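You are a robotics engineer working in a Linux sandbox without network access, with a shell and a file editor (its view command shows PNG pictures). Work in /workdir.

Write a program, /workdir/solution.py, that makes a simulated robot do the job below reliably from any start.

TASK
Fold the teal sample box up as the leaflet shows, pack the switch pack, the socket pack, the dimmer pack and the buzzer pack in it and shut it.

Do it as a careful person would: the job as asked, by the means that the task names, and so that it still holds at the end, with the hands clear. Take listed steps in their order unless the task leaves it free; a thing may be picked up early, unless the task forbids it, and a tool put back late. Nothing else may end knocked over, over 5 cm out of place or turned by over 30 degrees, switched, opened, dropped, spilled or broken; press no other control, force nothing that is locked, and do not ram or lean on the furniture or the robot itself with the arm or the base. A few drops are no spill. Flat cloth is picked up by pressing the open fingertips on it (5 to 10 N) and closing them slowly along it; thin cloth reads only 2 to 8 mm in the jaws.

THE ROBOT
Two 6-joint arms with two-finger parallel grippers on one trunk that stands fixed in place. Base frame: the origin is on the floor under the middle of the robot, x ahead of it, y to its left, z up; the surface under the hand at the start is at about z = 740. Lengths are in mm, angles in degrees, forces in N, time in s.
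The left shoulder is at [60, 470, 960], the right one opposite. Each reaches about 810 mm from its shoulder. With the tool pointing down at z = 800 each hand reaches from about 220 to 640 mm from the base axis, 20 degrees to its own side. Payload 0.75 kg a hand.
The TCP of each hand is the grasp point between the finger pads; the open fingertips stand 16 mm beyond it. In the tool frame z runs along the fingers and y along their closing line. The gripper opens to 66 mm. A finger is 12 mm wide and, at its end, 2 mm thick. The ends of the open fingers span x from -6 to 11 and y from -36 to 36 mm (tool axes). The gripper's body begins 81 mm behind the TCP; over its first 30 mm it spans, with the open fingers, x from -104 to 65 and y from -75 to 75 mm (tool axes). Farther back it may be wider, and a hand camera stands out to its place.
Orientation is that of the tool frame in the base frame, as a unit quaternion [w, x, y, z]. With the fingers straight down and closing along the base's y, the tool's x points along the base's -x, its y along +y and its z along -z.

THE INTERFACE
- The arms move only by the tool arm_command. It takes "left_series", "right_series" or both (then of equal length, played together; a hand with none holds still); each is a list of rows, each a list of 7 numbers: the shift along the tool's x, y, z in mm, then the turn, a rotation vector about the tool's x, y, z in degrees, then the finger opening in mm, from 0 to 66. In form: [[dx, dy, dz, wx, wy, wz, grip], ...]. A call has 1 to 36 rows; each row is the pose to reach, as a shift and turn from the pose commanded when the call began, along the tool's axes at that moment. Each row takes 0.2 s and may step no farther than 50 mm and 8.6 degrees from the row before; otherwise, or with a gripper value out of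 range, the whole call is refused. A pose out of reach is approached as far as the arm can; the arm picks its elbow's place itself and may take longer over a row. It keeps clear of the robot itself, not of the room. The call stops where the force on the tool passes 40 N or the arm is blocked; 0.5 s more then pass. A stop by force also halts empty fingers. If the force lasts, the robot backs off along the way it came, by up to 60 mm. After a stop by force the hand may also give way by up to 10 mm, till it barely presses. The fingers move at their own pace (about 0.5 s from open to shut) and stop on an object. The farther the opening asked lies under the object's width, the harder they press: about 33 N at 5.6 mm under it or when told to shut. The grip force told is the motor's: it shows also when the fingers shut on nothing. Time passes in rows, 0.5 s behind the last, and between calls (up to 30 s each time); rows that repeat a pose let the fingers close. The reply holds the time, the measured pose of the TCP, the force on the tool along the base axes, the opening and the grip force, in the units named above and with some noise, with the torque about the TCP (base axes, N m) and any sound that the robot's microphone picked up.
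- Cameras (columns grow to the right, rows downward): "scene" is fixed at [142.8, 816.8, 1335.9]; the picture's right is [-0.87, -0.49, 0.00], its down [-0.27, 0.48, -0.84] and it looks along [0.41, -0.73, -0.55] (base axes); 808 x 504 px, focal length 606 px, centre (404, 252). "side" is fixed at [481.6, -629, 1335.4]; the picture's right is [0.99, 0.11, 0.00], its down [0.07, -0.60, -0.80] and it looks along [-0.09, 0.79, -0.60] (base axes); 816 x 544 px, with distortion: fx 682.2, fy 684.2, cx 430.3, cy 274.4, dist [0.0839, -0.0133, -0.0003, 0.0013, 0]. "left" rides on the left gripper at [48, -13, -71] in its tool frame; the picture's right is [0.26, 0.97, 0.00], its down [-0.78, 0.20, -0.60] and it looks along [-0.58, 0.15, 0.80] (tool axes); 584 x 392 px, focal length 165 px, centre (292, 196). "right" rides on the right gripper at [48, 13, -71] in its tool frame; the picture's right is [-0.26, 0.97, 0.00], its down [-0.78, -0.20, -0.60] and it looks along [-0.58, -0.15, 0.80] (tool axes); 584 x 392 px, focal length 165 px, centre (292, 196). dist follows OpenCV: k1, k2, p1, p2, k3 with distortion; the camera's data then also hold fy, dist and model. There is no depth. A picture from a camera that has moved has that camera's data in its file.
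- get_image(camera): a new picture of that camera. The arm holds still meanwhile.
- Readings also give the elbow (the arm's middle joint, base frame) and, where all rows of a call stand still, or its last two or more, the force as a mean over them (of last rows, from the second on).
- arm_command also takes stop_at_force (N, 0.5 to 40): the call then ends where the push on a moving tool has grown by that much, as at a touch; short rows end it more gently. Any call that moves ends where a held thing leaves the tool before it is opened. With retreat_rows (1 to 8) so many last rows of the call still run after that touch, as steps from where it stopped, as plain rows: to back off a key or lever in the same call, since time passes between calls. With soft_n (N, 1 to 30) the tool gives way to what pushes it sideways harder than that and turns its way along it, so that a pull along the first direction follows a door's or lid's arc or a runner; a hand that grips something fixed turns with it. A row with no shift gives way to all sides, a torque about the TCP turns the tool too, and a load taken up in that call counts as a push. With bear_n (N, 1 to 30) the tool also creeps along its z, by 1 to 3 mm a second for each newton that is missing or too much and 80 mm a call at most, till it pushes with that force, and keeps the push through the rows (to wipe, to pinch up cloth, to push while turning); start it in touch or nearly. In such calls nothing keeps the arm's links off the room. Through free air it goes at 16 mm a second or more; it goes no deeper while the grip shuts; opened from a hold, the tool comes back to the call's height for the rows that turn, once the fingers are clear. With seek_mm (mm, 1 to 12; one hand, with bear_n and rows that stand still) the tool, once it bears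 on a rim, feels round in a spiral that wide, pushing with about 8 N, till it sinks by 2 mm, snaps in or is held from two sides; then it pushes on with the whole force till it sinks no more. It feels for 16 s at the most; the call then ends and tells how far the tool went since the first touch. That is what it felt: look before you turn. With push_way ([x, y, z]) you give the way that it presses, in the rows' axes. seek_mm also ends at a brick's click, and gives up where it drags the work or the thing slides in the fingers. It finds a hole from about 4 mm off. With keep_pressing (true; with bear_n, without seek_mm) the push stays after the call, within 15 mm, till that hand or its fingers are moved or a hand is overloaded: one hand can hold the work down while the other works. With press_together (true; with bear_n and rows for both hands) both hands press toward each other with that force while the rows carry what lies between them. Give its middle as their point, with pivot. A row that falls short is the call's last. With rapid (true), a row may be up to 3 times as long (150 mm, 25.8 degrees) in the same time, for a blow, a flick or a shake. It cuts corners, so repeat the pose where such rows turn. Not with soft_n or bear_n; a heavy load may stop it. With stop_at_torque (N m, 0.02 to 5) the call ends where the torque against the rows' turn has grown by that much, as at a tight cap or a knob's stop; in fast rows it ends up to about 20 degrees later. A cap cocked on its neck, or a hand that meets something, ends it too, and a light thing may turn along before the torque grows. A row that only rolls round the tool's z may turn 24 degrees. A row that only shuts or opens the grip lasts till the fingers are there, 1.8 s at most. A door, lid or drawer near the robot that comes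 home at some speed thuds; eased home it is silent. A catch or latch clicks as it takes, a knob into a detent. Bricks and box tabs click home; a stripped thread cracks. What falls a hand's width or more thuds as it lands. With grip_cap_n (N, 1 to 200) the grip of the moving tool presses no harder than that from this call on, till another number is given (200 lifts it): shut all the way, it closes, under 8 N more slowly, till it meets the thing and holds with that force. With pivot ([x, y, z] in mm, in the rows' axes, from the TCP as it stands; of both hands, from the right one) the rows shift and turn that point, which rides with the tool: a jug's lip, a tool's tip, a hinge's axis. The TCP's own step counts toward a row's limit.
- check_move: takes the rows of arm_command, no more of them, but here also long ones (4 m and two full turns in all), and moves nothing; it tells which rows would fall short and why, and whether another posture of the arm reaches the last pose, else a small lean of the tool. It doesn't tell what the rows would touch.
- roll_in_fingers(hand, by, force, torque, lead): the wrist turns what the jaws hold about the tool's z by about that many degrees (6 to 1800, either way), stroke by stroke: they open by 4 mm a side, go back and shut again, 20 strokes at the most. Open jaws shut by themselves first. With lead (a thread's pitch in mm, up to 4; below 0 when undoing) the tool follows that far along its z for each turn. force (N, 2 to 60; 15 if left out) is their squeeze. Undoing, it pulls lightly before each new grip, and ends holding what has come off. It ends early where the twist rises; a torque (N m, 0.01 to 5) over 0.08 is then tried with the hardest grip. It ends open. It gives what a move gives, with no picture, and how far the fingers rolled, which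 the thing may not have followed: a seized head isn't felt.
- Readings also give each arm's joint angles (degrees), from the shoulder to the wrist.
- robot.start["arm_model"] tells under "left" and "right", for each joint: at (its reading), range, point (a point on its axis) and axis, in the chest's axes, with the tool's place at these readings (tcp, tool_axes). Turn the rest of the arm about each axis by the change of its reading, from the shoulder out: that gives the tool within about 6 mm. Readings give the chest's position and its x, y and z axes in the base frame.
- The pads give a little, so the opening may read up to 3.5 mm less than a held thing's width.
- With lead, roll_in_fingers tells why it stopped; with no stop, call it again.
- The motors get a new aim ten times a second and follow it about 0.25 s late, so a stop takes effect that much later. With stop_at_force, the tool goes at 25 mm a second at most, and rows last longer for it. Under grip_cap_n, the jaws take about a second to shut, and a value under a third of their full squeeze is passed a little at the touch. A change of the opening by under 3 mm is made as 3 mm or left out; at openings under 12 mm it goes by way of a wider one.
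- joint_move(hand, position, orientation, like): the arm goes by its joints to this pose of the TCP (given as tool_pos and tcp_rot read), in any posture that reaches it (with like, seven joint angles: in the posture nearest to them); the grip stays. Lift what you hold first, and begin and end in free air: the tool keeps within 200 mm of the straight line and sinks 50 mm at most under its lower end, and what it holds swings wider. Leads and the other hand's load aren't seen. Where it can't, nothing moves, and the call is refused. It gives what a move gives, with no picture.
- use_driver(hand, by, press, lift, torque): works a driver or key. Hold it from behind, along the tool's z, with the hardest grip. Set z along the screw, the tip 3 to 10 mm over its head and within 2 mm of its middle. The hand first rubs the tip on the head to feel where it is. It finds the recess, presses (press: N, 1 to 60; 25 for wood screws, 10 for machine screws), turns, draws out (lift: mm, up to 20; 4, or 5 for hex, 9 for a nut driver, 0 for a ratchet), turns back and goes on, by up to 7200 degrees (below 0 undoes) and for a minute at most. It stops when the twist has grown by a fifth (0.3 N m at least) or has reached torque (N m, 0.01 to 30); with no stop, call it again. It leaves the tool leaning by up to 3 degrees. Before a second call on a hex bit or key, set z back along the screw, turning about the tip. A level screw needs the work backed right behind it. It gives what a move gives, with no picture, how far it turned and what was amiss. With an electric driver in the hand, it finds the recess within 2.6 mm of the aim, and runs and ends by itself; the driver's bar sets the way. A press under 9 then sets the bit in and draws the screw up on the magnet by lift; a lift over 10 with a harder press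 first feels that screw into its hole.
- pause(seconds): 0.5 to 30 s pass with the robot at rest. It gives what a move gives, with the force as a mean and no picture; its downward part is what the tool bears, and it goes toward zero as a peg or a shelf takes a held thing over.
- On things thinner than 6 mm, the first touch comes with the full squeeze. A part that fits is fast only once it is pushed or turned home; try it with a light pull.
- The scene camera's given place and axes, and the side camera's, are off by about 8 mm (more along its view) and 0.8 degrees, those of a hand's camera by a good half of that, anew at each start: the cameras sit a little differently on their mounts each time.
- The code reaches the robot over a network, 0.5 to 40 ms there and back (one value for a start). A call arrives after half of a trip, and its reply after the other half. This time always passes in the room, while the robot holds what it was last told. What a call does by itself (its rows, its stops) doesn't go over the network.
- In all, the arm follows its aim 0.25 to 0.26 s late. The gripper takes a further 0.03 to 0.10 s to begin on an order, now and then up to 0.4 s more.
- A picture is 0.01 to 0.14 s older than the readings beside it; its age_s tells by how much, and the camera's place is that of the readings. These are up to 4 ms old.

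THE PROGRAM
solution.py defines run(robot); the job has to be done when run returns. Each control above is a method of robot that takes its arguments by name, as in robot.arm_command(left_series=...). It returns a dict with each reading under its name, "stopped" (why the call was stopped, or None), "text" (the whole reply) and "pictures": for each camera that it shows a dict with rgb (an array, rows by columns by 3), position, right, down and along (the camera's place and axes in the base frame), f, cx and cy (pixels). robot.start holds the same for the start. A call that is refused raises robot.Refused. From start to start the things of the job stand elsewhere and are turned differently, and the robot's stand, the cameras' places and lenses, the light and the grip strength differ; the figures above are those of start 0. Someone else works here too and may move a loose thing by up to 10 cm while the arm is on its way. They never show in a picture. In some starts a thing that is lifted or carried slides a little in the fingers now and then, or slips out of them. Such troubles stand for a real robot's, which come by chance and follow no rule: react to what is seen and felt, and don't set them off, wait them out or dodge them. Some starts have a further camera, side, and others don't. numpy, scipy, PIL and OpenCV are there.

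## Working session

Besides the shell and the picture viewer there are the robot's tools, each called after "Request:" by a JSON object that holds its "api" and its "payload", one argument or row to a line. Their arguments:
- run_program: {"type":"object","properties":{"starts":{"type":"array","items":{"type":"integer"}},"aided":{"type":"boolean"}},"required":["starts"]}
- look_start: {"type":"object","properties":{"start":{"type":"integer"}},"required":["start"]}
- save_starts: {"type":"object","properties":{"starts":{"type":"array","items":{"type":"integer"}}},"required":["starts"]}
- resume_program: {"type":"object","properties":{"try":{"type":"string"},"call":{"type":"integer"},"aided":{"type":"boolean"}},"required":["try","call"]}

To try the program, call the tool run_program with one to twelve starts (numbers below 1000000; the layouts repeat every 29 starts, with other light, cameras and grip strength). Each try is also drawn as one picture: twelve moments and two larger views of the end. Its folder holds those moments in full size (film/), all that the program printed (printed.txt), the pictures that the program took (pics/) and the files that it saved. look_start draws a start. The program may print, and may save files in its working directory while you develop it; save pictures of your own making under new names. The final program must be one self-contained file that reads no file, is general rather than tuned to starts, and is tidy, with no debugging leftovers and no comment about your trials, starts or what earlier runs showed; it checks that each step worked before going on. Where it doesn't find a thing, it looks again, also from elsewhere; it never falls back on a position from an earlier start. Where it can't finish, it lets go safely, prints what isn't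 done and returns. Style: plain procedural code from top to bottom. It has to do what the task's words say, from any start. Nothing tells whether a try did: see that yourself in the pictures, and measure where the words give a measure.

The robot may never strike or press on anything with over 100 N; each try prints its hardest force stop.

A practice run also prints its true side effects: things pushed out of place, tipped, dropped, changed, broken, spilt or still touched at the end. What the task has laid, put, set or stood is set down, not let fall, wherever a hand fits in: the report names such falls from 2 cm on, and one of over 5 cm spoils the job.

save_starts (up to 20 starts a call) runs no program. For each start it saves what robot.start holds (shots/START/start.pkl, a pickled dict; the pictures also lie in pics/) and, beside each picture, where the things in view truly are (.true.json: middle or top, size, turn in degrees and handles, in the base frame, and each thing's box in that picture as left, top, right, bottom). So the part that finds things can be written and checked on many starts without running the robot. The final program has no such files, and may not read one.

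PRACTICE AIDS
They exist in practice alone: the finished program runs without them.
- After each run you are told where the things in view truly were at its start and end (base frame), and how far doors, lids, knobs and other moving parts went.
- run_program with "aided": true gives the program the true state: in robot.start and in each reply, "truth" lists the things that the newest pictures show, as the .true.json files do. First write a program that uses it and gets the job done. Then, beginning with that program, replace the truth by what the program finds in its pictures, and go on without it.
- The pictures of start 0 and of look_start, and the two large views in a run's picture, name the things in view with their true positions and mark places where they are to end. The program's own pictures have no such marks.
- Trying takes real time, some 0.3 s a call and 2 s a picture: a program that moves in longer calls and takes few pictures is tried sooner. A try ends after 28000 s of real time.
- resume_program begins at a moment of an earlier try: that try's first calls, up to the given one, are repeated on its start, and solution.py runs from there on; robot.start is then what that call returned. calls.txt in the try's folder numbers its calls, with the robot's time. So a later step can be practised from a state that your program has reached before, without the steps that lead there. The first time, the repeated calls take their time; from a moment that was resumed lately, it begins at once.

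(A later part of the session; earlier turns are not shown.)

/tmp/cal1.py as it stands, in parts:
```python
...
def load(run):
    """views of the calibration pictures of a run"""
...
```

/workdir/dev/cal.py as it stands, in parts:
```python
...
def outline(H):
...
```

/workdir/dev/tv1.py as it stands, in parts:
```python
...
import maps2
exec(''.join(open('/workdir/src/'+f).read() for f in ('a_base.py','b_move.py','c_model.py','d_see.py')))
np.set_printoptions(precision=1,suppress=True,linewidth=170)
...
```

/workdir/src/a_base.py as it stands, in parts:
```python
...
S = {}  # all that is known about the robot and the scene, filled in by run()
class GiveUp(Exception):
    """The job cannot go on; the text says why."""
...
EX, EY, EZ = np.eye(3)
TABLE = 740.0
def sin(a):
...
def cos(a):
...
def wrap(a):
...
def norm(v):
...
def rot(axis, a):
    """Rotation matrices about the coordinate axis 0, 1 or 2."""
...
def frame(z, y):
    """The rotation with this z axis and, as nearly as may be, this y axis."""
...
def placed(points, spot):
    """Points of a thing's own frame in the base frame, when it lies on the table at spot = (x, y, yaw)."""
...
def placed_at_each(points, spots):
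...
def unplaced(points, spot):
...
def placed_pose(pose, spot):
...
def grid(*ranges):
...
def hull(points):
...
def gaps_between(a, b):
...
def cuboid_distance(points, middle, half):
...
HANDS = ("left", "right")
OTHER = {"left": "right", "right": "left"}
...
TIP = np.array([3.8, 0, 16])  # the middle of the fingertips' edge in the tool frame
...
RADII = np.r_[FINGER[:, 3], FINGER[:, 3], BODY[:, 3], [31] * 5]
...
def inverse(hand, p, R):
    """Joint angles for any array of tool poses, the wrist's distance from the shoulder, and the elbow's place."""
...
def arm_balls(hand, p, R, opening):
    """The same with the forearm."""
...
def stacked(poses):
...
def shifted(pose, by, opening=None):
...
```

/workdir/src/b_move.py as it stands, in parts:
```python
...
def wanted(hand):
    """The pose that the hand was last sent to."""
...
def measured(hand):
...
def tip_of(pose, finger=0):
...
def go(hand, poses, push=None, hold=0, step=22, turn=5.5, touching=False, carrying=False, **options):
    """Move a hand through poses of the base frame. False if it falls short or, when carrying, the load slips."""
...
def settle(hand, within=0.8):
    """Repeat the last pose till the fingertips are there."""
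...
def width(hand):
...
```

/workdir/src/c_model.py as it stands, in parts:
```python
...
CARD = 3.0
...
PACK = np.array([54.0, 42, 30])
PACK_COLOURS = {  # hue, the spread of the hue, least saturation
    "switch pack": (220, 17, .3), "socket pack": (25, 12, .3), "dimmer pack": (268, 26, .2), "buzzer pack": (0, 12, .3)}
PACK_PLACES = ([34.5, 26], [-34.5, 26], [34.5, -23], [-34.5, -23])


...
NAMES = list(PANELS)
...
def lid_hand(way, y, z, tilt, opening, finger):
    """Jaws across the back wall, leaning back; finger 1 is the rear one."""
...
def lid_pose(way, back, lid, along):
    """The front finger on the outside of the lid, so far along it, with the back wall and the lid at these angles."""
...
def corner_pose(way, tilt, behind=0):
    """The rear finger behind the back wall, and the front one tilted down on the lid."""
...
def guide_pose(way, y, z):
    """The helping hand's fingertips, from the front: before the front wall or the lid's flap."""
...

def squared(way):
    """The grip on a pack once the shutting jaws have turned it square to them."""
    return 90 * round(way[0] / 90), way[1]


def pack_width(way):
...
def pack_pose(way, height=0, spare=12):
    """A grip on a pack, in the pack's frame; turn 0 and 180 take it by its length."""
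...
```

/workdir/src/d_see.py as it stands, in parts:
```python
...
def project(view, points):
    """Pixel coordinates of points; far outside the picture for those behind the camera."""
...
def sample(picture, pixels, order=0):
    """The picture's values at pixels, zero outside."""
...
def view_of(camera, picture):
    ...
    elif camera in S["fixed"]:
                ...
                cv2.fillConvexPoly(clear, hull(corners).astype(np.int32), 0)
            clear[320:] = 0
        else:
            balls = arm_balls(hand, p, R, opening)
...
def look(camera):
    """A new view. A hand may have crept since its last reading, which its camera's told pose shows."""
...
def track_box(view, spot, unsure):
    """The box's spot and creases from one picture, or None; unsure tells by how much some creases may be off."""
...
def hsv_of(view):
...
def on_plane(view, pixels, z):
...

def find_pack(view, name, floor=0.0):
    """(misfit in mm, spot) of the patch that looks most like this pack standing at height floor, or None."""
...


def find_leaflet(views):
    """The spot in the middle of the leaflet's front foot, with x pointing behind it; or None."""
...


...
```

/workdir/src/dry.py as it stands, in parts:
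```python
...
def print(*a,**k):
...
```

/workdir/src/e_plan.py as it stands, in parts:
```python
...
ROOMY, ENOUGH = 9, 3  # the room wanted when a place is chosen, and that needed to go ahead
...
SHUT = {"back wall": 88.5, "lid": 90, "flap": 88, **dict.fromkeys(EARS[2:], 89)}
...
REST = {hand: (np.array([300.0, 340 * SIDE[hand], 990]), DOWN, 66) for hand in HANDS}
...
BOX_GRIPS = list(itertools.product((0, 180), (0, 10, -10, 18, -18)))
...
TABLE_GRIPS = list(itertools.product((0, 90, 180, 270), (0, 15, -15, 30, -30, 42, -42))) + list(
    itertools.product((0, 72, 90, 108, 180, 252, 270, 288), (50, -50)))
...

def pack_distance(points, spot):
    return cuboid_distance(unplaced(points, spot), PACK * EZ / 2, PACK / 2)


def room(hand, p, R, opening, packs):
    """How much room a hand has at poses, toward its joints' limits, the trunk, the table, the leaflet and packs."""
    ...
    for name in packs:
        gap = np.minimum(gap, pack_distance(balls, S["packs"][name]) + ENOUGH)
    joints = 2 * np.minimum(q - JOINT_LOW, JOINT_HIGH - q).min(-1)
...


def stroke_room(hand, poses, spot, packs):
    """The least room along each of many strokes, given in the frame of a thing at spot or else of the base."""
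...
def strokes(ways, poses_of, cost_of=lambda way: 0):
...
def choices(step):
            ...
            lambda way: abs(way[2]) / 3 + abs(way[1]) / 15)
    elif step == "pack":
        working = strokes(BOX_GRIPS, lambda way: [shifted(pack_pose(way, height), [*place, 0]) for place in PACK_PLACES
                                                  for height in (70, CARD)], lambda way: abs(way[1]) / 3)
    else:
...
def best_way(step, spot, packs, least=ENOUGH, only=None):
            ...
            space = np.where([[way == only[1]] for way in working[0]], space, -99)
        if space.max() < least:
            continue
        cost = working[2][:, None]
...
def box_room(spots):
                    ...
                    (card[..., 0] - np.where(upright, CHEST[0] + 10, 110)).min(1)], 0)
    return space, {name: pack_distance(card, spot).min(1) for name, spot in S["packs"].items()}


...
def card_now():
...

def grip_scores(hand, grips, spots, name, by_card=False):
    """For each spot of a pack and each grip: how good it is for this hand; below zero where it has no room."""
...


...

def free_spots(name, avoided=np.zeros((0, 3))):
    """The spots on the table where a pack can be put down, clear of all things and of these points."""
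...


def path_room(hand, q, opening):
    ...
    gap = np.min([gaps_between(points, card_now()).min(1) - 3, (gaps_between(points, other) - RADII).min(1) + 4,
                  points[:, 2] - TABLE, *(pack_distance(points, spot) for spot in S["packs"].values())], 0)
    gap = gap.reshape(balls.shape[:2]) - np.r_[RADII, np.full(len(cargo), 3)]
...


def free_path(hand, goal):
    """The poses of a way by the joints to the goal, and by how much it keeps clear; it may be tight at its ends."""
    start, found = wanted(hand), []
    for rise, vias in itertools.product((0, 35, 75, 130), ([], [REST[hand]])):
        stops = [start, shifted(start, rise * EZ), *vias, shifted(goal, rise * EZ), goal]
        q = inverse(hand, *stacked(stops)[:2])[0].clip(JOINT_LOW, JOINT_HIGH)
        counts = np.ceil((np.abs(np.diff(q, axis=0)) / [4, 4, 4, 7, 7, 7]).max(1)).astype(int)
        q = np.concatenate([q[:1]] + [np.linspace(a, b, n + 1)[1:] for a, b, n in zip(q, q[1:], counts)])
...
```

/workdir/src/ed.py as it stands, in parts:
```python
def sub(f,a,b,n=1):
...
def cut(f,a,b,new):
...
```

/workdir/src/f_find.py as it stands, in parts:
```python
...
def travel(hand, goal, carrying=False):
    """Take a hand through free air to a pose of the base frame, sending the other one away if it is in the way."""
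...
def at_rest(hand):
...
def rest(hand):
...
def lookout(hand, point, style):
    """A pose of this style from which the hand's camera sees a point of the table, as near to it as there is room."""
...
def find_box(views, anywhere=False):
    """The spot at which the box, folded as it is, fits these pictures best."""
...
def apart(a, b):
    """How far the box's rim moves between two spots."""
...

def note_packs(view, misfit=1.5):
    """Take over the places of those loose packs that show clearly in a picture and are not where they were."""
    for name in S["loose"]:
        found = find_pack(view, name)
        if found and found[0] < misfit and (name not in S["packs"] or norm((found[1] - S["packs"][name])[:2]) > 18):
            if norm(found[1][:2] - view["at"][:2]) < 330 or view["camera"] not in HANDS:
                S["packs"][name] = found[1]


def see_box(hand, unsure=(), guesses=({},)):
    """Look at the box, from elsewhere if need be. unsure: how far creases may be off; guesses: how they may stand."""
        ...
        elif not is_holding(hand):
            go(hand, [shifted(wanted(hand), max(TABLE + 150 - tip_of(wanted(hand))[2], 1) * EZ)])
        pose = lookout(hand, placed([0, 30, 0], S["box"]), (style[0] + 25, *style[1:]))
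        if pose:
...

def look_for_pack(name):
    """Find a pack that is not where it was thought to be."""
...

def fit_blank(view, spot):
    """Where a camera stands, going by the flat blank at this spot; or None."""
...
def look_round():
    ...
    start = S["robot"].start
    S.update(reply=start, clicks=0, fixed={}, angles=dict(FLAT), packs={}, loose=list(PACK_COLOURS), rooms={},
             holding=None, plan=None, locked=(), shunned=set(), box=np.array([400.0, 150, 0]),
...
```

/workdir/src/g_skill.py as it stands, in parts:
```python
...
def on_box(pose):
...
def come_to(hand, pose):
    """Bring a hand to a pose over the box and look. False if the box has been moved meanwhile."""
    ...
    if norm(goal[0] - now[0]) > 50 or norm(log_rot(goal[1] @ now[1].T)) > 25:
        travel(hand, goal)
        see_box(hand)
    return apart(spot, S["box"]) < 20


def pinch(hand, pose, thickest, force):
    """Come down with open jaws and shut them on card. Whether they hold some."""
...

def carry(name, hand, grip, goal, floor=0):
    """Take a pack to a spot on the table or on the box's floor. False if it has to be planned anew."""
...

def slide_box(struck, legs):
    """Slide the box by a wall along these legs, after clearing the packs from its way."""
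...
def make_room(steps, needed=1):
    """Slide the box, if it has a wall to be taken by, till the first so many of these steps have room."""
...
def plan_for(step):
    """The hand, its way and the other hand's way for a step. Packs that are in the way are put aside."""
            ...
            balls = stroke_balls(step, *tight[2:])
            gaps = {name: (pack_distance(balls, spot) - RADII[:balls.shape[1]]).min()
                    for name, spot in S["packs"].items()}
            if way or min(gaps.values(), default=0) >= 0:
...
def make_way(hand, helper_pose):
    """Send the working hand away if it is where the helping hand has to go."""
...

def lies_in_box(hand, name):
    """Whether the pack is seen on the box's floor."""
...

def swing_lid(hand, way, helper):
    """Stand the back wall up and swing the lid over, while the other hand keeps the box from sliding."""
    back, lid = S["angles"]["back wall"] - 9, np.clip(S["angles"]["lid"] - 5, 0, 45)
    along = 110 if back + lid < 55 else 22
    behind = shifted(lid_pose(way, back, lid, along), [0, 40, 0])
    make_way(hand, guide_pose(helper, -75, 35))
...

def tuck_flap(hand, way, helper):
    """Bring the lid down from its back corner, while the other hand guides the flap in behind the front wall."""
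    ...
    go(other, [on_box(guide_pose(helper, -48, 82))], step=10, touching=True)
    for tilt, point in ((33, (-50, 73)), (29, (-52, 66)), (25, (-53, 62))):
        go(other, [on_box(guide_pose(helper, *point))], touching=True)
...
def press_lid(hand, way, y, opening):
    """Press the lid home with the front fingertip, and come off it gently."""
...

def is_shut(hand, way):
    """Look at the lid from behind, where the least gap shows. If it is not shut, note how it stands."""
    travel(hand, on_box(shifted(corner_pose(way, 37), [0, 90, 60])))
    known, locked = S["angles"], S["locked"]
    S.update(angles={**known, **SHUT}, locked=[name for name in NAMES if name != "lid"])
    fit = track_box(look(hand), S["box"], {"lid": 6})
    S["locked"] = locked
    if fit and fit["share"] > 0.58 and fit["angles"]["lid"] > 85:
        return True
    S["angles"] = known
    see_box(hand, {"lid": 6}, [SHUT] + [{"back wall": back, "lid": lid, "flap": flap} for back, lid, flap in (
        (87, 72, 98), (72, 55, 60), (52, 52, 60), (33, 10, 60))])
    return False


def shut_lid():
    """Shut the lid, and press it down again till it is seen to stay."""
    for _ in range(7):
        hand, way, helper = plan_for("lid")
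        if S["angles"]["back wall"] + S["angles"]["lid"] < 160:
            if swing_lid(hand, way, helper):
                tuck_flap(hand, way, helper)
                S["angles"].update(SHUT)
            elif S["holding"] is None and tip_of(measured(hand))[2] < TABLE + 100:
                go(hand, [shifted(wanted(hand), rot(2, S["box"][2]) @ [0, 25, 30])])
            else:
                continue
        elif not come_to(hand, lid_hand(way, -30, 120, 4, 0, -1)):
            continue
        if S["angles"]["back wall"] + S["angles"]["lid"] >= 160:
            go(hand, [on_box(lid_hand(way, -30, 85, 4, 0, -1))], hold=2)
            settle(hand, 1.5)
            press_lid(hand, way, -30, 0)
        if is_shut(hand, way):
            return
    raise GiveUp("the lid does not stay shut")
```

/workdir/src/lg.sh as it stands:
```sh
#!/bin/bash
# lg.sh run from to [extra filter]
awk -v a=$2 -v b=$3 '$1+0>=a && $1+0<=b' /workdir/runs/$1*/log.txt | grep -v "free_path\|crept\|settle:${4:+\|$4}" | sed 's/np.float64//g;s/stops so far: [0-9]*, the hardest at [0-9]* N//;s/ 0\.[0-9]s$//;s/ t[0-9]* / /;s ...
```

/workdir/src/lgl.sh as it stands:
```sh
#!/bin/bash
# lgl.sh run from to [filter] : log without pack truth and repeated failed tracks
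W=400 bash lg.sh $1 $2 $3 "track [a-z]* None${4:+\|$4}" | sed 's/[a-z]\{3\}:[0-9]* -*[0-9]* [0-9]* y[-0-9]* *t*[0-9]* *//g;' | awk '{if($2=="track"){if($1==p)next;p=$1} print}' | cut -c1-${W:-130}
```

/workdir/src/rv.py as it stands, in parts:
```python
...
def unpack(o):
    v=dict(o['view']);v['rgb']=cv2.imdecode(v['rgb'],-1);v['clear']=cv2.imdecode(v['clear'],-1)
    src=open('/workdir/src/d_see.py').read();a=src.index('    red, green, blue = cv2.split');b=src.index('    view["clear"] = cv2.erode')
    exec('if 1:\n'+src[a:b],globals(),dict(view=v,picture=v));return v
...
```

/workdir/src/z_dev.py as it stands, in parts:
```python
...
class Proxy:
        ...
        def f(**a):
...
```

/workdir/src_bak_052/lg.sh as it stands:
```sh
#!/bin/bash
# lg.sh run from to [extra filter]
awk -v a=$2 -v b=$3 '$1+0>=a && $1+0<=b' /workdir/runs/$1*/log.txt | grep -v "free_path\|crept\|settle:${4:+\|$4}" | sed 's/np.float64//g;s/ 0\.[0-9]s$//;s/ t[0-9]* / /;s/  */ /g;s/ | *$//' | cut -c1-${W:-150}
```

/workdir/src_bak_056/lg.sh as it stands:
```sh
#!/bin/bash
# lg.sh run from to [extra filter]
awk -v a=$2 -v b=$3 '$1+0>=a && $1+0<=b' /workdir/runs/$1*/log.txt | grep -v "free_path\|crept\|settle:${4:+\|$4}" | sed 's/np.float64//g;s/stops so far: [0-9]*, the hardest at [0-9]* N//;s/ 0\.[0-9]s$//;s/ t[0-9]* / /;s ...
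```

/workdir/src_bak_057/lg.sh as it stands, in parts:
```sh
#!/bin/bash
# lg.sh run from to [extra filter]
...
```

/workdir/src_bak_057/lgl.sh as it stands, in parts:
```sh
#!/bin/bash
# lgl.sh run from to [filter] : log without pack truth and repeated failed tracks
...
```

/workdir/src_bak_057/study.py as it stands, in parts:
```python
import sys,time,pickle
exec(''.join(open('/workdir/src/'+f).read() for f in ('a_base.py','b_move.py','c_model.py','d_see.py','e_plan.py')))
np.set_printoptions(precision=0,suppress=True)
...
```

```bash
cd /workdir/src; grep -a "dim:" ../runs/059_start3/log.txt | tail -9 | sed 's/+\[.*|/|/;s/swi:[^a-z]*y[-0-9]* t[0-9]*//;s/soc:[^a-z]*y[-0-9]* t[0-9]*//' | cut -c1-170; python3 ov.py 059_start3:734:t 059_start3:762:t 059_start3:765:t 059_start3:776:t | tail -4
```

```text
729 t1198 carry:1570 l |  dim:422 -62 758 y14 t0 
730 t1200 carry:1571 l | dim:422 -62 758 y13 t0 buz:352 -74 758 y15 t0 
739 t1218 swing_lid:1999 l | 378 -46 y16 z1 t0 LB=90 RB=90 BW=90 LID=53   dim:423 -66 758 y13 t0 buz:353 -77 758 y15 t0 
741 t1221 tuck_flap:2009 r | dim:423 -65 758 y13 t0 
744 t1225 tuck_flap:2013 r | 377 -43 y16 z1 t0 BW=85 LID=74 FL=97   dim:423 -64 758 y13 t0 buz:353 -75 758 y15 t0 
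751 t1231 tuck_flap:2017 r | BW=88 FL=94 dim:424 -68 762 y13 t13 
752 t1232 tuck_flap:2018 l | 379 -47 y15 z1 t0 LB=92 RB=92 BW=91 LID=79 FL=98   dim:425 -71 762 y13 t13 buz:354 -77 758 y15 t0 
753 t1234 press_lid:2024 l | 380 -49 y15 z1 t0 LB=89 RB=89 BW=87 LID=83 FL=93   dim:426 -73 762 y14 t13 buz:355 -80 758 y15 t0 
754 t1238 press_lid:2025 l | dim:425 -70 758 y14 t0 
059_start3:734:t right [379.5 -38.5  16.1] ([377.0, -45.0, 741.0], 16.0) 97 0.92
059_start3:762:t left [381.2 -44.9  16.3] ([380.0, -49.0, 741.0], 15.0) 112 0.67
059_start3:765:t left [381.7 -48.1  16.1] ([380.0, -49.0, 741.0], 15.0) 74 0.63
059_start3:776:t left [381.3 -46.7  16. ] ([380.0, -49.0, 741.0], 15.0) 58 0.42
```

View /workdir/tmp/a.png

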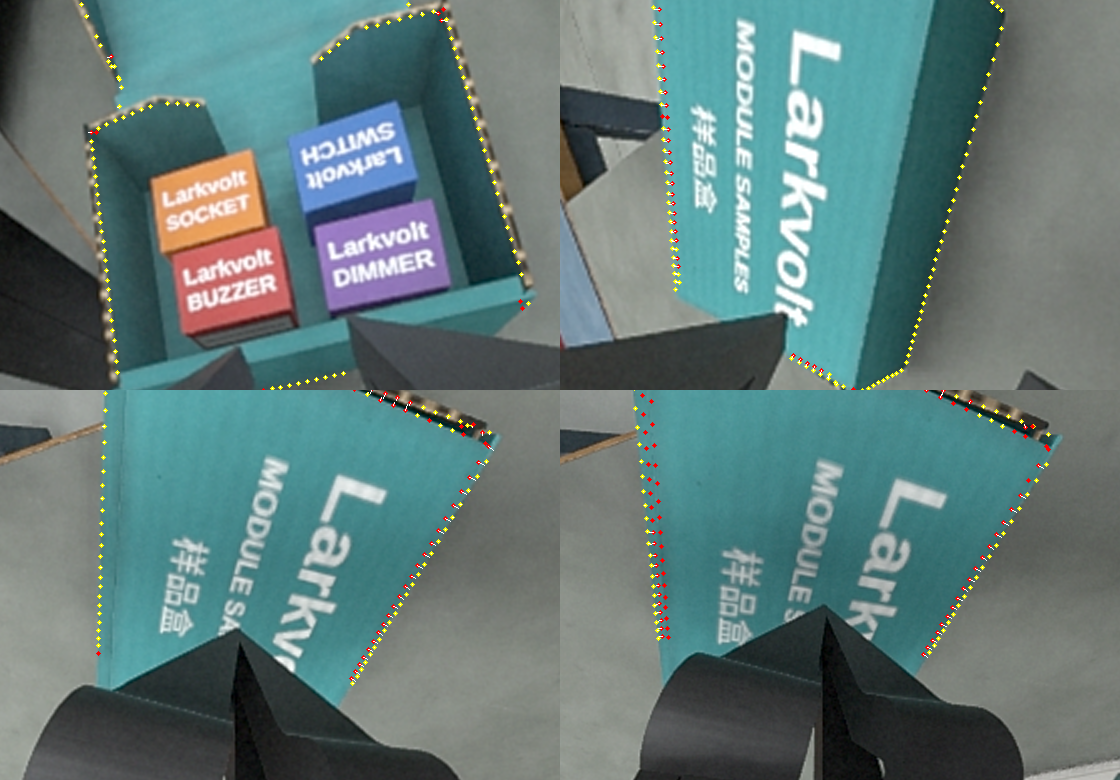

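```bash
cd /workdir/src; for r in 056_start9 056_start16 057_start0; do n=$(grep -a "STEP 13" ../runs/$r/log.txt | cut -d' ' -f1); W=170 bash lgl.sh $r $n 9999 'free_path' | grep "tuck_flap" | sed 's/tuck_flap:[0-9]*//;s/+\[.*\] e/e/' | tr '\n' ';' | cut -c1-700; echo; done
cat > /tmp/s13.py <<'E'
import sys,glob,pickle
exec(''.join(open(f).read()+'\n\n' for f in sorted(glob.glob('/workdir/src/[a-h]_*.py'))))
np.set_printoptions(precision=0,suppress=True,linewidth=170)
S.update(pickle.load(open('/workdir/runs/059_start13/state_9.pkl','rb'))[1]);S['box']=np.array([411,17.5,15.5])
print(S['packs'],S['edge'],S['leaflet'],S["table's span"])
for name,place in zip(PACK_COLOURS,PACK_PLACES):
    goals = np.array([[*placed([*place, 0], S["box"])[:2], S["box"][2] + turn] for turn in (0, 180)])
    spots=free_spots(name)
    for h in HANDS:
        here=grip_scores(h,TABLE_GRIPS,S['packs'][name][None],name,True)[0]
        print(name,h,'goal',grip_scores(h,BOX_GRIPS,goals,name).max().round(),'here',[g for g,s in zip(TABLE_GRIPS,here) if s>0][:8],'box-grip spots',len({tuple(s[:2]) for s in spots[grip_scores(h,BOX_GRIPS,spots,name).max(1)>0]}),'table',len({tuple(s[:2]) for s in spots[grip_scores(h,TABLE_GRIPS,spots,name).max(1)>0]}),len(spots)//12)
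E
python3 /tmp/s13.py
```

```text
737  r e3.6 w22.9 F9;738  l e2.1 w60.3 F7 | LID=63 ;739  r e5.7 w22.9 F15;743  r e6.6 w22.9 F21 | BW=88 LID=67 FL=107 ;744  r e4.6 w22.9 F6;745  l e2.3 w60.3 F9 | BW=86 LID=75 FL=105 ;746  r e3.6 w22.9 F6 | LID=74 ;747  l e2.6 w60.1 F9 | 386 135 y-1 z1 t0 BW=88 LID=75 FL=108 ;748  r e3.5 w22.9 F6;749  l e3.5 w60.4 F19 | LID=79 ;750  r e1.1 w22.9 F18 | BW=89 FL=96 ;751  l e3.9 w60.1 F15 | 386 135 y-2 z1 t0 LB=91 RB=91 BW=90 LID=88 FL=92 ;

{'socket pack': array([592., 129.,  80.]), 'buzzer pack': array([ 674., -153.,   25.]), 'switch pack': array([ 520., -155.,   90.]), 'dimmer pack': array([ 595., -105.,   60.])} [150. 144.  44.] [417. 383.  29.] (np.float64(-623.2065715264266), np.float64(90.35729904876376))
switch pack left goal 25.0 here [] box-grip spots 36 table 48 63
switch pack right goal -99.0 here [(0, 0), (0, 15), (0, 30), (0, 42), (90, 0), (90, 15), (90, -15), (90, 30)] box-grip spots 10 table 19 63
socket pack left goal 25.0 here [(0, 15), (180, -15), (180, -42), (180, -50)] box-grip spots 48 table 70 82
socket pack right goal 23.0 here [] box-grip spots 4 table 13 82
dimmer pack left goal 23.0 here [] box-grip spots 36 table 48 67
dimmer pack right goal 21.0 here [(90, 15), (90, 30), (90, 42), (270, -30), (270, -42), (72, 50), (90, 50), (288, -50)] box-grip spots 8 table 22 67
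buzzer pack left goal 25.0 here [] box-grip spots 36 table 46 64
buzzer pack right goal 25.0 here [(90, 42), (270, -30), (270, -42), (90, 50), (108, 50), (252, -50), (270, -50), (288, -50)] box-grip spots 9 table 19 64
```

```bash
cd /workdir/src; cp -r /workdir/src /workdir/src_bak_059; cat ed.py; cat > /tmp/e.py <<'E'
from ed import *
# ---- model
sub('c_model.py','''PACK_PLACES = ([34.5, 26], [-34.5, 26], [34.5, -23], [-34.5, -23])
''','''PACK_PLACES = grid((34.5, -34.5), (34, -18), [0])  # clear of the flap's way behind the front wall
# How a pack may stand after a fall: its size along its own x, y and z, and the height of its foot.
ON_SIDE, ON_END = PACK[[0, 2, 1]], PACK[[2, 1, 0]]
STANCES = [(PACK, CARD), (ON_SIDE, CARD), (ON_END, CARD), (PACK, 17), (PACK, 33), (ON_SIDE, 33), (PACK, 52)]
''')
sub('c_model.py','''def squared(way):
    """The grip on a pack once the shutting jaws have turned it square to them."""
    return 90 * round(way[0] / 90), way[1]
''','''def squared(way, tipped=False):
    """The grip on a pack once the jaws have turned it square; a tipped pack is leant over till it would lie down."""
    return 90 * round(way[0] / 90), way[1] - 52 * np.sign(way[1]) * tipped
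''')
# ---- seeing
cut('d_see.py','def find_pack(','def find_leaflet(','''def find_pack(view, name, stances=((PACK, 0),)):
    """(misfit in mm, spot, stance) of the patch that looks most like this pack, or None."""
    hue, saturation, value = hsv_of(view)
    own, spread, least = PACK_COLOURS[name]
    mask = (np.abs(wrap(hue - own)) < spread) & (saturation > least) & (saturation * value > 14)
    mask = cv2.morphologyEx(mask.astype(np.uint8), cv2.MORPH_CLOSE, np.ones((3, 3), np.uint8))
    ways = np.c_[cos(np.arange(0, 360, 10)), sin(np.arange(0, 360, 10))]
    hidden, found = 0.75 * (len(stances) > 1), []  # how readily walls and neighbours are taken to hide its foot
    for contour, stance in itertools.product(cv2.findContours(mask, cv2.RETR_EXTERNAL, cv2.CHAIN_APPROX_NONE)[0], stances):
        outline, (size, floor) = contour[:, 0].astype(float), stance
        middle = on_plane(view, (outline.min(0) + outline.max(0))[None] / 2, TABLE + floor + size[2] / 2)[0]
        scale = (middle - view["at"]) @ view["axes"][:, 2] / view["f"][0]
        if not (100 < middle[0] < 800 and abs(middle[1]) < 600 and 35 < np.ptp(outline, axis=0).max() * scale < 150):
            continue
        corners, reach = grid((-.5, .5), (-.5, .5), (0, 1)) * size + floor * EZ, (outline @ ways.T).max(0) + 0.2
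        clear = sample(view["clear"], outline[(outline @ ways.T).argmax(0)] + 2 * ways) > 0
        if clear.sum() < 22:
            continue

        def misses(spot):
            excess = (project(view, placed(corners, spot)) @ ways.T - reach)[:, clear]
            return excess.max(0) - hidden * (excess.max(0).clip(0) - excess[1::2].max(0).clip(0))

        fit = min((least_squares(misses, [*middle[:2], yaw], loss="soft_l1", max_nfev=12) for yaw in (10, 70, 130)),
                  key=lambda f: f.cost)
        misfit = np.sqrt(np.mean(fit.fun ** 2)) * scale + (36 - clear.sum()) / 20
        found.append((misfit + 0.3 * (stance is not stances[0]), fit.x, stance))
    return min((f for f in found if f[0] < 3), key=lambda f: f[0], default=None)


''')
sub('d_see.py','''            clear[320:] = 0
''','''            if len(S[hand]["cargo"]):
                cv2.fillConvexPoly(clear, hull(project(view, p + S[hand]["cargo"] @ R.T)).astype(np.int32), 0)
            clear[320:] = 0
''')
# ---- planning
sub('e_plan.py','''def pack_distance(points, spot):
    return cuboid_distance(unplaced(points, spot), PACK * EZ / 2, PACK / 2)
''','''def stance_of(name):
    return S["stance"].get(name, (PACK, 0))


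def is_tipped(name):
    return stance_of(name)[0] is not PACK


def pack_distance(points, name):
    size, floor = stance_of(name)
    return cuboid_distance(unplaced(points, S["packs"][name]), (floor + size[2] / 2) * EZ, size / 2)
''')
sub('e_plan.py','pack_distance(balls, S["packs"][name]) + ENOUGH','pack_distance(balls, name) + ENOUGH')
sub('e_plan.py','{name: pack_distance(card, spot).min(1) for name, spot in S["packs"].items()}','{name: pack_distance(card, name).min(1) for name in S["packs"]}')
sub('e_plan.py','*(pack_distance(points, spot) for spot in S["packs"].values())], 0)','*(pack_distance(points, name) for name in S["packs"])], 0)')
sub('g_skill.py','''            gaps = {name: (pack_distance(balls, spot) - RADII[:balls.shape[1]]).min()
                    for name, spot in S["packs"].items()}''','''            gaps = {name: (pack_distance(balls, name) - RADII[:balls.shape[1]]).min() for name in S["packs"]}''')
sub('e_plan.py','''    elif step == "pack":
        working = strokes(BOX_GRIPS, lambda way: [shifted(pack_pose(way, height), [*place, 0]) for place in PACK_PLACES
                                                  for height in (70, CARD)], lambda way: abs(way[1]) / 3)''','''    elif step.startswith("pack"):
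        working = strokes(BOX_GRIPS, lambda way: [shifted(pack_pose(way, height), place) for place in PACK_PLACES
                                                  for height in (70, CARD)], lambda way: abs(way[1]) / 3)''')
sub('e_plan.py','''        if space.max() < least:
            continue''','''        if space.max() < least or step == "pack by the " + OTHER[hand]:
            continue''')
cut('e_plan.py','def grip_scores(','def free_spots(','''def on_floor(spot):
    """A spot of the base frame in the box frame."""
    return np.r_[unplaced(placed([0, 0, 0], spot), S["box"])[:2], spot[2] - S["box"][2]]


def is_inside(spot):
    return (np.abs(on_floor(spot)[:2]) < [82, 64]).all()


def finger_points(p, R, opening):
    """Points on the outer faces of the fingers' ends, for any array of poses."""
    up, edge, side = grid((0, 10, 20, 32), (-1, 0, 1), (1, -1)).T
    points = TIP + np.c_[edge * (5 + 0.3 * up), side * (2 + 0.22 * up), -up]
    points = points + np.asarray(opening)[..., None, None] / 2 * side[:, None] * EY
    return p[..., None, :] + points @ np.swapaxes(R, -1, -2)


def room_inside(points):
    """How far sets of points of the base frame keep from the box's walls and from the packs that are packed."""
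    points = unplaced(points, S["box"])
    x, y, z = np.moveaxis(points, -1, 0)
    gap = np.maximum(np.minimum(82 - np.abs(x), 62 - np.abs(y - 1.5)), z - 53)
    for spot in S["packed"].values():
        gap = np.minimum(gap, cuboid_distance(unplaced(points + TABLE * EZ, spot), (CARD + 15) * EZ, PACK / 2))
    return gap.min(-1)


def card_room(hand, p, R, opening, inside):
    """The gap between the box and an arm at these poses, and 70 mm over them. Inside, the fingers' ends are left out."""
    balls = np.array([arm_balls(hand, p + height * EZ, R, opening) for height in (0, 70)])
    gaps = gaps_between(balls.reshape(-1, 3), card_now()).min(1).reshape(balls.shape[:-1]) - RADII
    return np.delete(gaps, [0, 1, 2, 4, 5, 6] * int(inside), -1).min((0, -1)) + ENOUGH


def grip_height(name):
    """How much higher than one on the table a pack is gripped; in the box the fingers take only its top."""
    size, floor = stance_of(name)
    return floor + size[2] - PACK[2] + 6 * is_inside(S["packs"][name])


def grip_poses(grips, spots, height=0, spare=12):
    """The poses of all these grips on a pack at each of these spots."""
    p, R, opening = stacked(pack_pose(grip, height, spare) for grip in grips)
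    p = placed_at_each(p, spots)
    return p, rot(2, spots[:, 2])[:, None] @ R, np.broadcast_to(opening, p.shape[:2])


def grip_scores(hand, grips, spots, name, height=0):
    """For each spot of a pack and each grip: how good it is for this hand; below zero where it has no room."""
    p, R, opening = grip_poses(grips, spots, height)
    others = [other for other in S["packs"] if other != name]
    space = np.minimum(*(room(hand, p + up * EZ, R, opening, others)[0] for up in (0, 70)))
    return np.where(space >= 0, 10 + np.minimum(space, 15) - np.abs(np.array(grips)[:, 1]) / 5, -99)


def pick_scores(hand, grips, name):
    """The same for a pack where it is, with an eye on the box."""
    spot, height, inside = S["packs"][name], grip_height(name), is_inside(S["packs"][name])
    poses = [x[0] for x in grip_poses(grips, spot[None], height, 9 if inside else 12)]
    space = card_room(hand, *poses, inside)
    if inside:
        space = np.minimum(space, room_inside(finger_points(*poses)) - 0.5)
    return np.where(space >= 0, grip_scores(hand, grips, spot[None], name, height)[0] + np.minimum(space, 6), -99)


def grips_for(name):
    """The grips that may take a pack to a spot on the table; for a tipped one, those that can lay it down."""
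    if not is_tipped(name):
        return TABLE_GRIPS
    return list(itertools.product((0, 180) if stance_of(name)[0] is ON_SIDE else (90, 270), (1, -1, 12, -12, 25, -25)))


def best_carry(name, goals, grips, price=0):
    """The best (hand, grip, goal) to take a pack to one of these spots, or None."""
    found = []
    for hand in HANDS if len(goals) else ():
        here = pick_scores(hand, grips, name)
        usable = [grip for grip, score in zip(grips, here) if score > 0]
        if usable:
            landing = [squared(grip, is_tipped(name)) for grip in usable]
            there, poses = grip_scores(hand, landing, goals, name), grip_poses(landing, goals)
            start, end = (inverse(hand, *x[:2])[0][..., 5] for x in (grip_poses(usable, S["packs"][name][None]), poses))
            score = here[here > 0] + there - np.abs(end - start) / 40 - np.reshape(price, (-1, 1))
            i, j = np.unravel_index(np.argsort(-score, None)[:1000], score.shape)
            space = card_room(hand, *(x[i, j] for x in poses), is_inside(goals[0]))
            for k in np.flatnonzero((there[i, j] > 0) & (space >= 0)):
                found.append((score[i[k], j[k]] + min(space[k], 15) / 2, hand, usable[j[k]], goals[i[k]]))
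    return max(found, key=lambda f: f[0])[1:] if found else None


def free_places():
    """The spots in the box, at or near the packs' places, that have room for a pack and the fingers; and prices."""
    shifts = grid((0, -3, 3, -7, 7), (0, -3, 3, -7, 7), (0, 180))
    spots = (PACK_PLACES[:, None] + shifts).reshape(-1, 3)
    spots = np.c_[placed(spots * [1, 1, 0], S["box"])[:, :2], spots[:, 2] + S["box"][2]]
    body = placed_at_each(grid(*[np.linspace(-.5, .5, 5)] * 2, [.7]) * PACK, spots)
    fingers = finger_points(*(x[:, 0] for x in grip_poses([(0, 0)], spots, CARD, 5)))
    gap = np.minimum(room_inside(body), room_inside(fingers) + 2)
    price = np.tile(norm(shifts[:, :2]), len(PACK_PLACES)) * 1.5 + 4 * (5 - gap).clip(0)
    return spots[gap > 2.01], price[gap > 2.01]


''')
sub('e_plan.py','''    start, found = wanted(hand), []
    for rise, vias in itertools.product((0, 35, 75, 130), ([], [REST[hand]])):
        stops = [start, shifted(start, rise * EZ), *vias, shifted(goal, rise * EZ), goal]
''','''    start, found = wanted(hand), []
    rises = [(0, 0), np.maximum((goal[0][2] - start[0][2]) * np.array([1, -1]), 0), (35, 35), (75, 75), (130, 130)]
    for rise, vias in itertools.product(rises, ([], [REST[hand]])):
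        stops = [start, shifted(start, rise[0] * EZ), *vias, shifted(goal, rise[1] * EZ), goal]
''')
# ---- finding
sub('f_find.py','''def note_packs(view, misfit=1.5):
    """Take over the places of those loose packs that show clearly in a picture and are not where they were."""
    for name in S["loose"]:
        found = find_pack(view, name)
        if found and found[0] < misfit and (name not in S["packs"] or norm((found[1] - S["packs"][name])[:2]) > 18):
            if norm(found[1][:2] - view["at"][:2]) < 330 or view["camera"] not in HANDS:
                S["packs"][name] = found[1]
''','''def sight_pack(view, name, misfit):
    """The pack as find_pack gives it, if it shows this clearly and is not too far from a hand's camera."""
    found = find_pack(view, name, STANCES) if name in S["stance"] else find_pack(view, name)
    near = found and (view["camera"] not in HANDS or norm(found[1][:2] - view["at"][:2]) < 330)
    return found if near and found[0] < misfit else None


def note_packs(view):
    """Take over the places of those packs on the table that show clearly in a picture and are not where they were."""
    for name in S["packs"].keys() - S["stance"].keys():
        found = sight_pack(view, name, 1.5)
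        if found and norm((found[1] - S["packs"][name])[:2]) > 18:
            S["packs"][name] = found[1]
''')
cut('f_find.py','def look_for_pack(','def fit_blank(','''def look_down(place, height):
    """A view of a place on the table, by the hand that can come nearest to it."""
    poses = [(hand, lookout(hand, np.r_[place, TABLE], (height, 0, 0, 0))) for hand in HANDS]
    hand, pose = min(poses, key=lambda x: norm(tip_of(x[1])[:2] - place) + 10 * at_rest(x[0]) if x[1] else 999)
    if pose:
        travel(hand, pose)
    return look(hand)


def look_for_pack(name, hand=None):
    """Find a pack, first from where this hand is. Whether that one look did it."""
    last = [S["packs"].pop(name)[:2]] if name in S["packs"] else []
    for attempt, station in enumerate([hand] * bool(hand) + S["cameras"] + last + [
            S["box"][:2], (400, -130), (520, -200), (400, 150), (400, 330), (560, 100)]):
        view = look(station) if isinstance(station, str) else look_down(station, 170)
        found = sight_pack(view, name, 3 if station is hand else 2.5)
        if found is None:
            continue
        S["packs"][name] = found[1]
        if name in S["stance"]:
            if view["at"][2] > TABLE + 240 or norm(found[1][:2] - view["at"][:2]) > 90:
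                attempt, found = 1, sight_pack(look_down(found[1][:2], 105), name, 3) or found
            S["packs"][name], S["stance"][name] = found[1:]
        return attempt == 0
    if name in S["stance"]:
        raise GiveUp(f"the {name} cannot be found")
    S["stance"][name] = STANCES[0]
    look_for_pack(name)
    return False


def glance_at_box(hand):
    """Bring the box's spot up to date, if it can be made out from where a hand is."""
    view = look(hand)
    fit = track_box(view, S["box"], {}) or track_box(view, find_box([view]), {})
    if fit:
        S["box"] = fit["spot"]


''')
sub('f_find.py','packs={}, loose=list(PACK_COLOURS), rooms={},','packs={}, stance={}, packed={}, rooms={},')
sub('f_find.py','def see_box(hand, unsure=(), guesses=({},)):','def see_box(hand, unsure=(), guesses=({},), higher=25):')
sub('f_find.py','max(TABLE + 150 - tip_of(wanted(hand))[2], 1) * EZ','max(TABLE + 125 + higher - tip_of(wanted(hand))[2], 1) * EZ')
sub('f_find.py','(style[0] + 25, *style[1:])','(style[0] + higher, *style[1:])')
# ---- skills
sub('g_skill.py','''        travel(hand, goal)
        see_box(hand)
    return apart(spot, S["box"]) < 20
''','''        travel(hand, goal)
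        see_box(hand)
        if apart(spot, S["box"]) < 20 and norm(wanted(hand)[0] - goal[0]) > 20:
            travel(hand, on_box(pose))
    return apart(spot, S["box"]) < 20
''')
cut('g_skill.py','def carry(','def slide_box(','''def take(name, hand, grip):
    """Look at a pack from close by and grip it. False if it does not lie as planned or is not gripped."""
    spot, stance, low = S["packs"][name], stance_of(name), grip_height(name)
    spare = 9 if is_inside(spot) else 12
    rest(OTHER[hand])
    travel(hand, placed_pose(pack_pose(grip, low + 62), spot))
    direct = look_for_pack(name, hand)
    seen = S["packs"][name] = np.r_[S["packs"][name][:2], spot[2] + wrap(2 * (S["packs"][name][2] - spot[2])) / 2]
    if norm((seen - spot)[:2]) > (20 if direct else 8) or abs(seen[2] - spot[2]) > 20 or (
            stance_of(name)[0] is not stance[0] or stance_of(name)[1] != stance[1]):
        return False
    if not direct:
        travel(hand, placed_pose(pack_pose(grip, low + 62), seen))
    go(hand, [placed_pose(pack_pose(grip, low + height, spare), seen) for height in (40, 26)], grip_cap_n=12)
    settle(hand)
    go(hand, [placed_pose(pack_pose(grip, low, spare), seen)])
    reached = norm(tip_of(measured(hand)) - tip_of(wanted(hand))) < 6
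    if reached:
        seen = S["packs"][name] = seen + (grip[0] - squared(grip)[0]) * EZ
        grip = squared(grip)
        go(hand, [placed_pose(pack_pose(grip, low, -15), seen)], hold=4, touching=True)
    if reached and holds_pack(hand, grip):
        return True
    go(hand, [placed_pose(pack_pose(grip, low + height, spare), seen) for height in (0, 0, 0, 62)])
    return False


def holds_pack(hand, grip):
    return abs(width(hand) - pack_width(squared(grip))) < 5


def move_pack(hand, grip, spot, height):
    """Bring a gripped pack over a spot, through free air. False if it slips out of the fingers."""
    for _ in range(2):
        if not holds_pack(hand, grip) or travel(hand, placed_pose(pack_pose(grip, height, -15), spot), carrying=True):
            break
    return holds_pack(hand, grip)


def set_down(hand, grip, spot, height):
    """Lower a gripped pack and let it go. False, with the pack raised again, if it meets something on the way."""
    pose = placed_pose(pack_pose(grip, height, -15), spot)
    go(hand, [shifted(pose, 7 * EZ)], carrying=True, touching=True)
    if holds_pack(hand, grip) and measured(hand)[0][2] > pose[0][2] + 17:
        go(hand, [shifted(pose, 66 * EZ)], carrying=True)
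        return False
    go(hand, [pose], push=-3 * EZ, step=4, carrying=True)
    if not holds_pack(hand, grip):
        return False
    go(hand, [placed_pose(pack_pose(grip, height, 8), spot)], hold=2, touching=True)
    go(hand, [placed_pose(pack_pose(grip, height + up, 8), spot) for up in (25, 68)])
    return True


def carry(name, hand, grip, goal):
    """Take a pack to a spot on the table or in the box, and see where it is then. Whether it was set down there."""
    if not take(name, hand, grip):
        return False
    (size, floor), low, tipped, into = stance_of(name), grip_height(name), is_tipped(name), is_inside(goal)
    grip, landing, start, place = squared(grip), squared(grip, tipped), S["packs"].pop(name), on_floor(goal)
    height = (low - floor + 12) * cos(52) if tipped else low - floor + CARD * into
    p, R, _ = pack_pose(grip, low - floor)
    S[hand]["cargo"] = (grid((-.5, 0, .5), (-.5, 0, .5), (0, 1)) * size - p) @ R
    go(hand, [placed_pose(pack_pose(grip, low + (62 if is_inside(start) else 14), -15), start)], carrying=True)
    done = move_pack(hand, landing, goal, height + (66 if into else 14))
    if done and into:
        spot = S["box"]
        glance_at_box(hand)
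        goal, done = np.r_[placed(place * [1, 1, 0], S["box"])[:2], place[2] + S["box"][2]], apart(spot, S["box"]) < 25
        if done:
            go(hand, [placed_pose(pack_pose(landing, height + 54, -15), goal)], carrying=True)
            settle(hand, 1.5)
    done = done and set_down(hand, landing, goal, height)
    returned = not done and move_pack(hand, grip, start, low + 66) and set_down(hand, grip, start, low)
    S[hand]["cargo"] = np.zeros((0, 3))
    S["packs"][name] = np.array(goal) if done else start if returned else np.r_[tip_of(measured(hand))[:2], 0]
    if not (done or returned):
        go(hand, [shifted(wanted(hand), max(TABLE + 105 - tip_of(wanted(hand))[2], 1) * EZ, 66)])
    if done and not (into or tipped or floor > CARD):
        S["stance"].pop(name, None)
    else:
        S["stance"][name] = STANCES[0]
        look_for_pack(name, hand)
    return done


def put_aside(name, avoided):
    """Move a pack out of the way of these points."""
    for _ in range(6):
        spots = free_spots(name, avoided)
        price = norm((spots - S["packs"][name])[:, :2]) / 40 + (260 - norm((spots - S["box"])[:, :2])).clip(0, 99) / 10
        move = best_carry(name, spots, grips_for(name), price)
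        if move is None:
            break
        if carry(name, *move):
            return
    raise GiveUp(f"the {name} is in the way and cannot be moved")


''')
cut('g_skill.py','def lies_in_box(','def swing_lid(','''def next_move(name):
    """The (hand, grip, goal) that takes a pack into the box, or else to a spot from where that can be done."""
    places, price = free_places()
    if not len(places):
        raise GiveUp(f"the box has no room left for the {name}")
    reach = {hand: grip_scores(hand, BOX_GRIPS, places, name) > 0 for hand in HANDS}
    price += 4 * sum(reach[hand].any(1) for hand in HANDS)
    move = not is_tipped(name) and best_carry(name, places, BOX_GRIPS, price)
    if move:
        return move
    spots = free_spots(name)
    onward = np.max([np.where(reach[hand].any(0), grip_scores(hand, BOX_GRIPS, spots, name), -99).max(1)
                     for hand in HANDS], 0)
    good = (onward > 14) | is_tipped(name) | is_inside(S["packs"][name])
    return best_carry(name, spots[good], grips_for(name), -onward[good].clip(0))


def open_the_way(name):
    """Give a hand room to take a pack, and slide the box to where that hand reaches into it."""
    for hand in HANDS:
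        if pick_scores(hand, grips_for(name), name).max() > 0:
            make_room(["pack by the " + hand])
            return
    spot = S["packs"][name]
    for other in [other for other in S["packs"] if other != name and norm((S["packs"][other] - spot)[:2]) < 130][:1]:
        put_aside(other, placed(grid((-60, 60), (-60, 60), [15]), spot))


def pack_in(name):
    """Put a pack in the box, and see that it lies flat in its place. One that has fallen is taken up again."""
    if not S["packed"]:
        make_room(["pack", "lid"], 2)
    for attempt in range(12):
        move = next_move(name)
        done = move and carry(name, *move)
        spot, (size, floor) = S["packs"][name], stance_of(name)
        in_place = done and size is PACK and norm((spot - move[2])[:2]) < 9
        if is_inside(spot) and floor + size[2] < 46 and (in_place or not move or attempt > 6):
            S["packed"][name] = on_floor(S["packs"].pop(name))
            return
        if not move:
            open_the_way(name)
    raise GiveUp(f"the {name} cannot be brought into the box")


''')
sub('g_skill.py','''    along = 110 if back + lid < 55 else 22
''','''    along = 110 if lid < 15 else max(22, (42 - 50 * sin(back)) / sin(back + lid))
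''')
sub('g_skill.py','for tilt, point in ((33, (-50, 73)), (29, (-52, 66)), (25, (-53, 62))):','for tilt, point in ((33, (-50, 73)), (30, (-52, 66)), (27, (-54, 63))):')
cut('g_skill.py','def is_shut(','@@END','''def is_shut(hand, way):
    """Look at the lid from behind, where the least gap shows."""
    travel(hand, on_box(shifted(corner_pose(way, 37), [0, 90, 60])))
    known, locked = S["angles"], S["locked"]
    S.update(angles={**known, **SHUT}, locked=[name for name in NAMES if name != "lid"])
    fit = track_box(look(hand), S["box"], {"lid": 6})
    S.update(angles=known, locked=locked)
    return fit is not None and fit["share"] > 0.58 and fit["angles"]["lid"] > 85


def shut_lid():
    """Shut the lid, and press it down again till it is seen to stay."""
    for _ in range(7):
        hand, way, helper = plan_for("lid")
        y = next((y for y in (-30, -15, 0) if stroke_room(
            hand, stacked(lid_hand(way, y, z, 4, 0, -1) for z in (53, 120)), S["box"], ()) > ROOMY), 14)
        if S["angles"]["back wall"] + S["angles"]["lid"] >= 160:
            if not come_to(hand, lid_hand(way, y, 120, 4, 0, -1)):
                continue
        elif not get_behind_lid(hand, way, helper):
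            continue
        elif swing_lid(hand, way):
            tuck_flap(hand, way, helper)
            S["angles"].update(SHUT)
        else:
            go(hand, [shifted(wanted(hand), rot(2, S["box"][2]) @ [0, 60, up]) for up in (60, 180)])
        if S["angles"]["back wall"] + S["angles"]["lid"] >= 160:
            go(hand, [on_box(lid_hand(way, y, 85, 4, 0, -1))], hold=2)
            settle(hand, 1.5)
            press_lid(hand, way, y, 0)
            if is_shut(hand, way):
                return
        see_box(hand, {"lid": 6}, [SHUT] + [{"back wall": back, "lid": lid, "flap": flap} for back, lid, flap in (
            (87, 72, 98), (72, 55, 60), (52, 52, 60), (33, 10, 60), (14, 60, 60))], higher=110)
    raise GiveUp("the lid does not stay shut")
''') if False else None
s=open('g_skill.py').read()
a=s.index('def is_shut(')
s=s[:a]+'''def is_shut(hand, way):
    """Look at the lid from behind, where the least gap shows."""
    travel(hand, on_box(shifted(corner_pose(way, 37), [0, 90, 60])))
    known, locked = S["angles"], S["locked"]
    S.update(angles={**known, **SHUT}, locked=[name for name in NAMES if name != "lid"])
    fit = track_box(look(hand), S["box"], {"lid": 6})
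    S.update(angles=known, locked=locked)
    return fit is not None and fit["share"] > 0.58 and fit["angles"]["lid"] > 85


def shut_lid():
    """Shut the lid, and press it down again till it is seen to stay."""
    for _ in range(7):
        hand, way, helper = plan_for("lid")
        y = next((y for y in (-30, -15, 0) if stroke_room(
            hand, stacked(lid_hand(way, y, z, 4, 0, -1) for z in (53, 120)), S["box"], ()) > ROOMY), 14)
        if S["angles"]["back wall"] + S["angles"]["lid"] >= 160:
            if not come_to(hand, lid_hand(way, y, 120, 4, 0, -1)):
                continue
        elif not get_behind_lid(hand, way, helper):
            continue
        elif swing_lid(hand, way):
            tuck_flap(hand, way, helper)
            S["angles"].update(SHUT)
        else:
            go(hand, [shifted(wanted(hand), rot(2, S["box"][2]) @ [0, 60, up]) for up in (60, 180)])
        if S["angles"]["back wall"] + S["angles"]["lid"] >= 160:
            go(hand, [on_box(lid_hand(way, y, 85, 4, 0, -1))], hold=2)
            settle(hand, 1.5)
            press_lid(hand, way, y, 0)
            if is_shut(hand, way):
                return
        see_box(hand, {"lid": 6}, [SHUT] + [{"back wall": back, "lid": lid, "flap": flap} for back, lid, flap in (
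            (87, 72, 98), (72, 55, 60), (52, 52, 60), (33, 10, 60), (14, 60, 60))], higher=110)
    raise GiveUp("the lid does not stay shut")
'''
a,b=s.index('def swing_lid('),s.index('def tuck_flap(')
s=s[:a]+'''def swing_start():
    """The angles of the back wall and the lid, and the place on the lid, at which its swing begins."""
    back, lid = S["angles"]["back wall"] - 9, np.clip(S["angles"]["lid"] - 5, 0, 45)
    return back, lid, 110 if lid < 15 else max(22, (42 - 50 * sin(back)) / sin(back + lid))


def get_behind_lid(hand, way, helper):
    """Set the other hand before the box, so that it cannot slide, and this one behind the lid."""
    behind = shifted(lid_pose(way, *swing_start()), [0, 40, 0])
    make_way(hand, guide_pose(helper, -75, 35))
    if not come_to(OTHER[hand], guide_pose(helper, -85, 110)):
        return False
    go(OTHER[hand], [on_box(guide_pose(helper, y, z)) for y, z in ((-85, 110), (-82, 35), (-75, 35))])
    S["holding"] = OTHER[hand], helper
    if not come_to(hand, shifted(behind, 95 * EZ)):
        return False
    go(hand, [on_box(behind)])
    return True


def swing_lid(hand, way):
    """Stand the back wall up and swing the lid over. Whether the rear finger gets down behind the back wall."""
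    back, lid, along = swing_start()
    rising = [(angle, lid, along) for angle in np.linspace(back, 90, 12)]
    go(hand, [on_box(lid_pose(way, *row)) for row in (*rising, *np.linspace(rising[-1], (90, 55, 58), 11))],
       touching=True)
    go(hand, [on_box(corner_pose(way, 36, 6))], hold=1, touching=True)
    S["holding"] = None
    return tip_of(measured(hand), way[0])[2] < TABLE + 49


'''+s[b:]
open('g_skill.py','w').write(s)
E
PYTHONPATH=. python3 /tmp/e.py; grep -n '"loose"' *.py; cat /tmp/cal1.py
```

```text
def sub(f,a,b,n=1):
    s=open(f).read();assert a in s,(f,a);open(f,'w').write(s.replace(a,b) if n==0 else s.replace(a,b,n))
def cut(f,a,b,new):
    s=open(f).read();i=s.index(a);j=s.index(b,i) if b else len(s);open(f,'w').write(s[:i]+new+s[j:])
import sys,pickle,re,glob,json,time,numpy as np
exec(''.join(open(f).read()+'\n\n' for f in sorted(glob.glob('/workdir/src/[a-h]_*.py'))))
np.set_printoptions(precision=1,suppress=True,linewidth=200)
def load(run):
    """views of the calibration pictures of a run"""
    d=f'/workdir/runs/{run}/pics/';S.clear()
    S.update(fixed={},angles=dict(FLAT),packs={},reply={'left_width':66,'right_width':66})
    def pic(f):
        p=json.load(open(f[:-4]+'.json'));p['rgb']=cv2.imread(f)[...,::-1].copy();return p
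    for hand in HANDS:
        p=pic(d+f'000_{hand}.png');mount,view=camera_mount(hand,p)
        S[hand]=dict(offset=np.zeros(6),mount=mount,view=view,opening=66)
    def setq(hand,p):
        axes=np.diag([1,SIDE[hand],1])@HAND_VIEW.as_matrix()@np.diag([SIDE[hand],1,1])
        R=frame(p['along'],np.array(p['down'],float))@axes.T
        rest_at(hand,inverse(hand,np.array(p['position'])-R@np.array([48,-13*SIDE[hand],-71]),R)[0])
    for hand in HANDS: setq(hand,pic(d+f'000_{hand}.png'))
    out=[(h,S[h]['read'],view_of(h,pic(d+f'000_{h}.png'))) for h in HANDS]
    for f in sorted(glob.glob(d+'*.png')):
        n,c=f.split('/')[-1][:-4].split('_')
        if c in HANDS and 0<int(n)<=LIM:
            rest_at(OTHER[c],inverse(OTHER[c],*REST[OTHER[c]][:2])[0]);p=pic(f);setq(c,p);out.append((c,S[c]['read'],view_of(c,p)))
    return out
LIM=31
if __name__=='__main__':
  for run,true in (('059_start23',(444,230,-27)),('059_start28',(268,348,33))):
    views=load(run);S['box']=np.array(true,float);print(run,S['left']['mount'],S['right']['mount'])
    for h,q,v in views:
        sp=find_box([v]);f=fit_blank(v,sp);best=None
        for r in grid((0,-4,4),(0,-4,4),(0,-4,4)):
            g=fit_box({**v,'axes':exp_rot(r)@v['axes']},S['box'],FLAT,doubts(0,10,3),(30,24,16,10,5,3,3))
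            if g and (best is None or g['count']*g['share']>best['count']*best['share']): best=g
        print(h,sp,f and (int(f['count']),round(f['share'],2)),'| best',best and (int(best['count']),round(best['share'],2),best['view']['at']-v['at'],log_rot(best['view']['axes']@v['axes'].T)))
```

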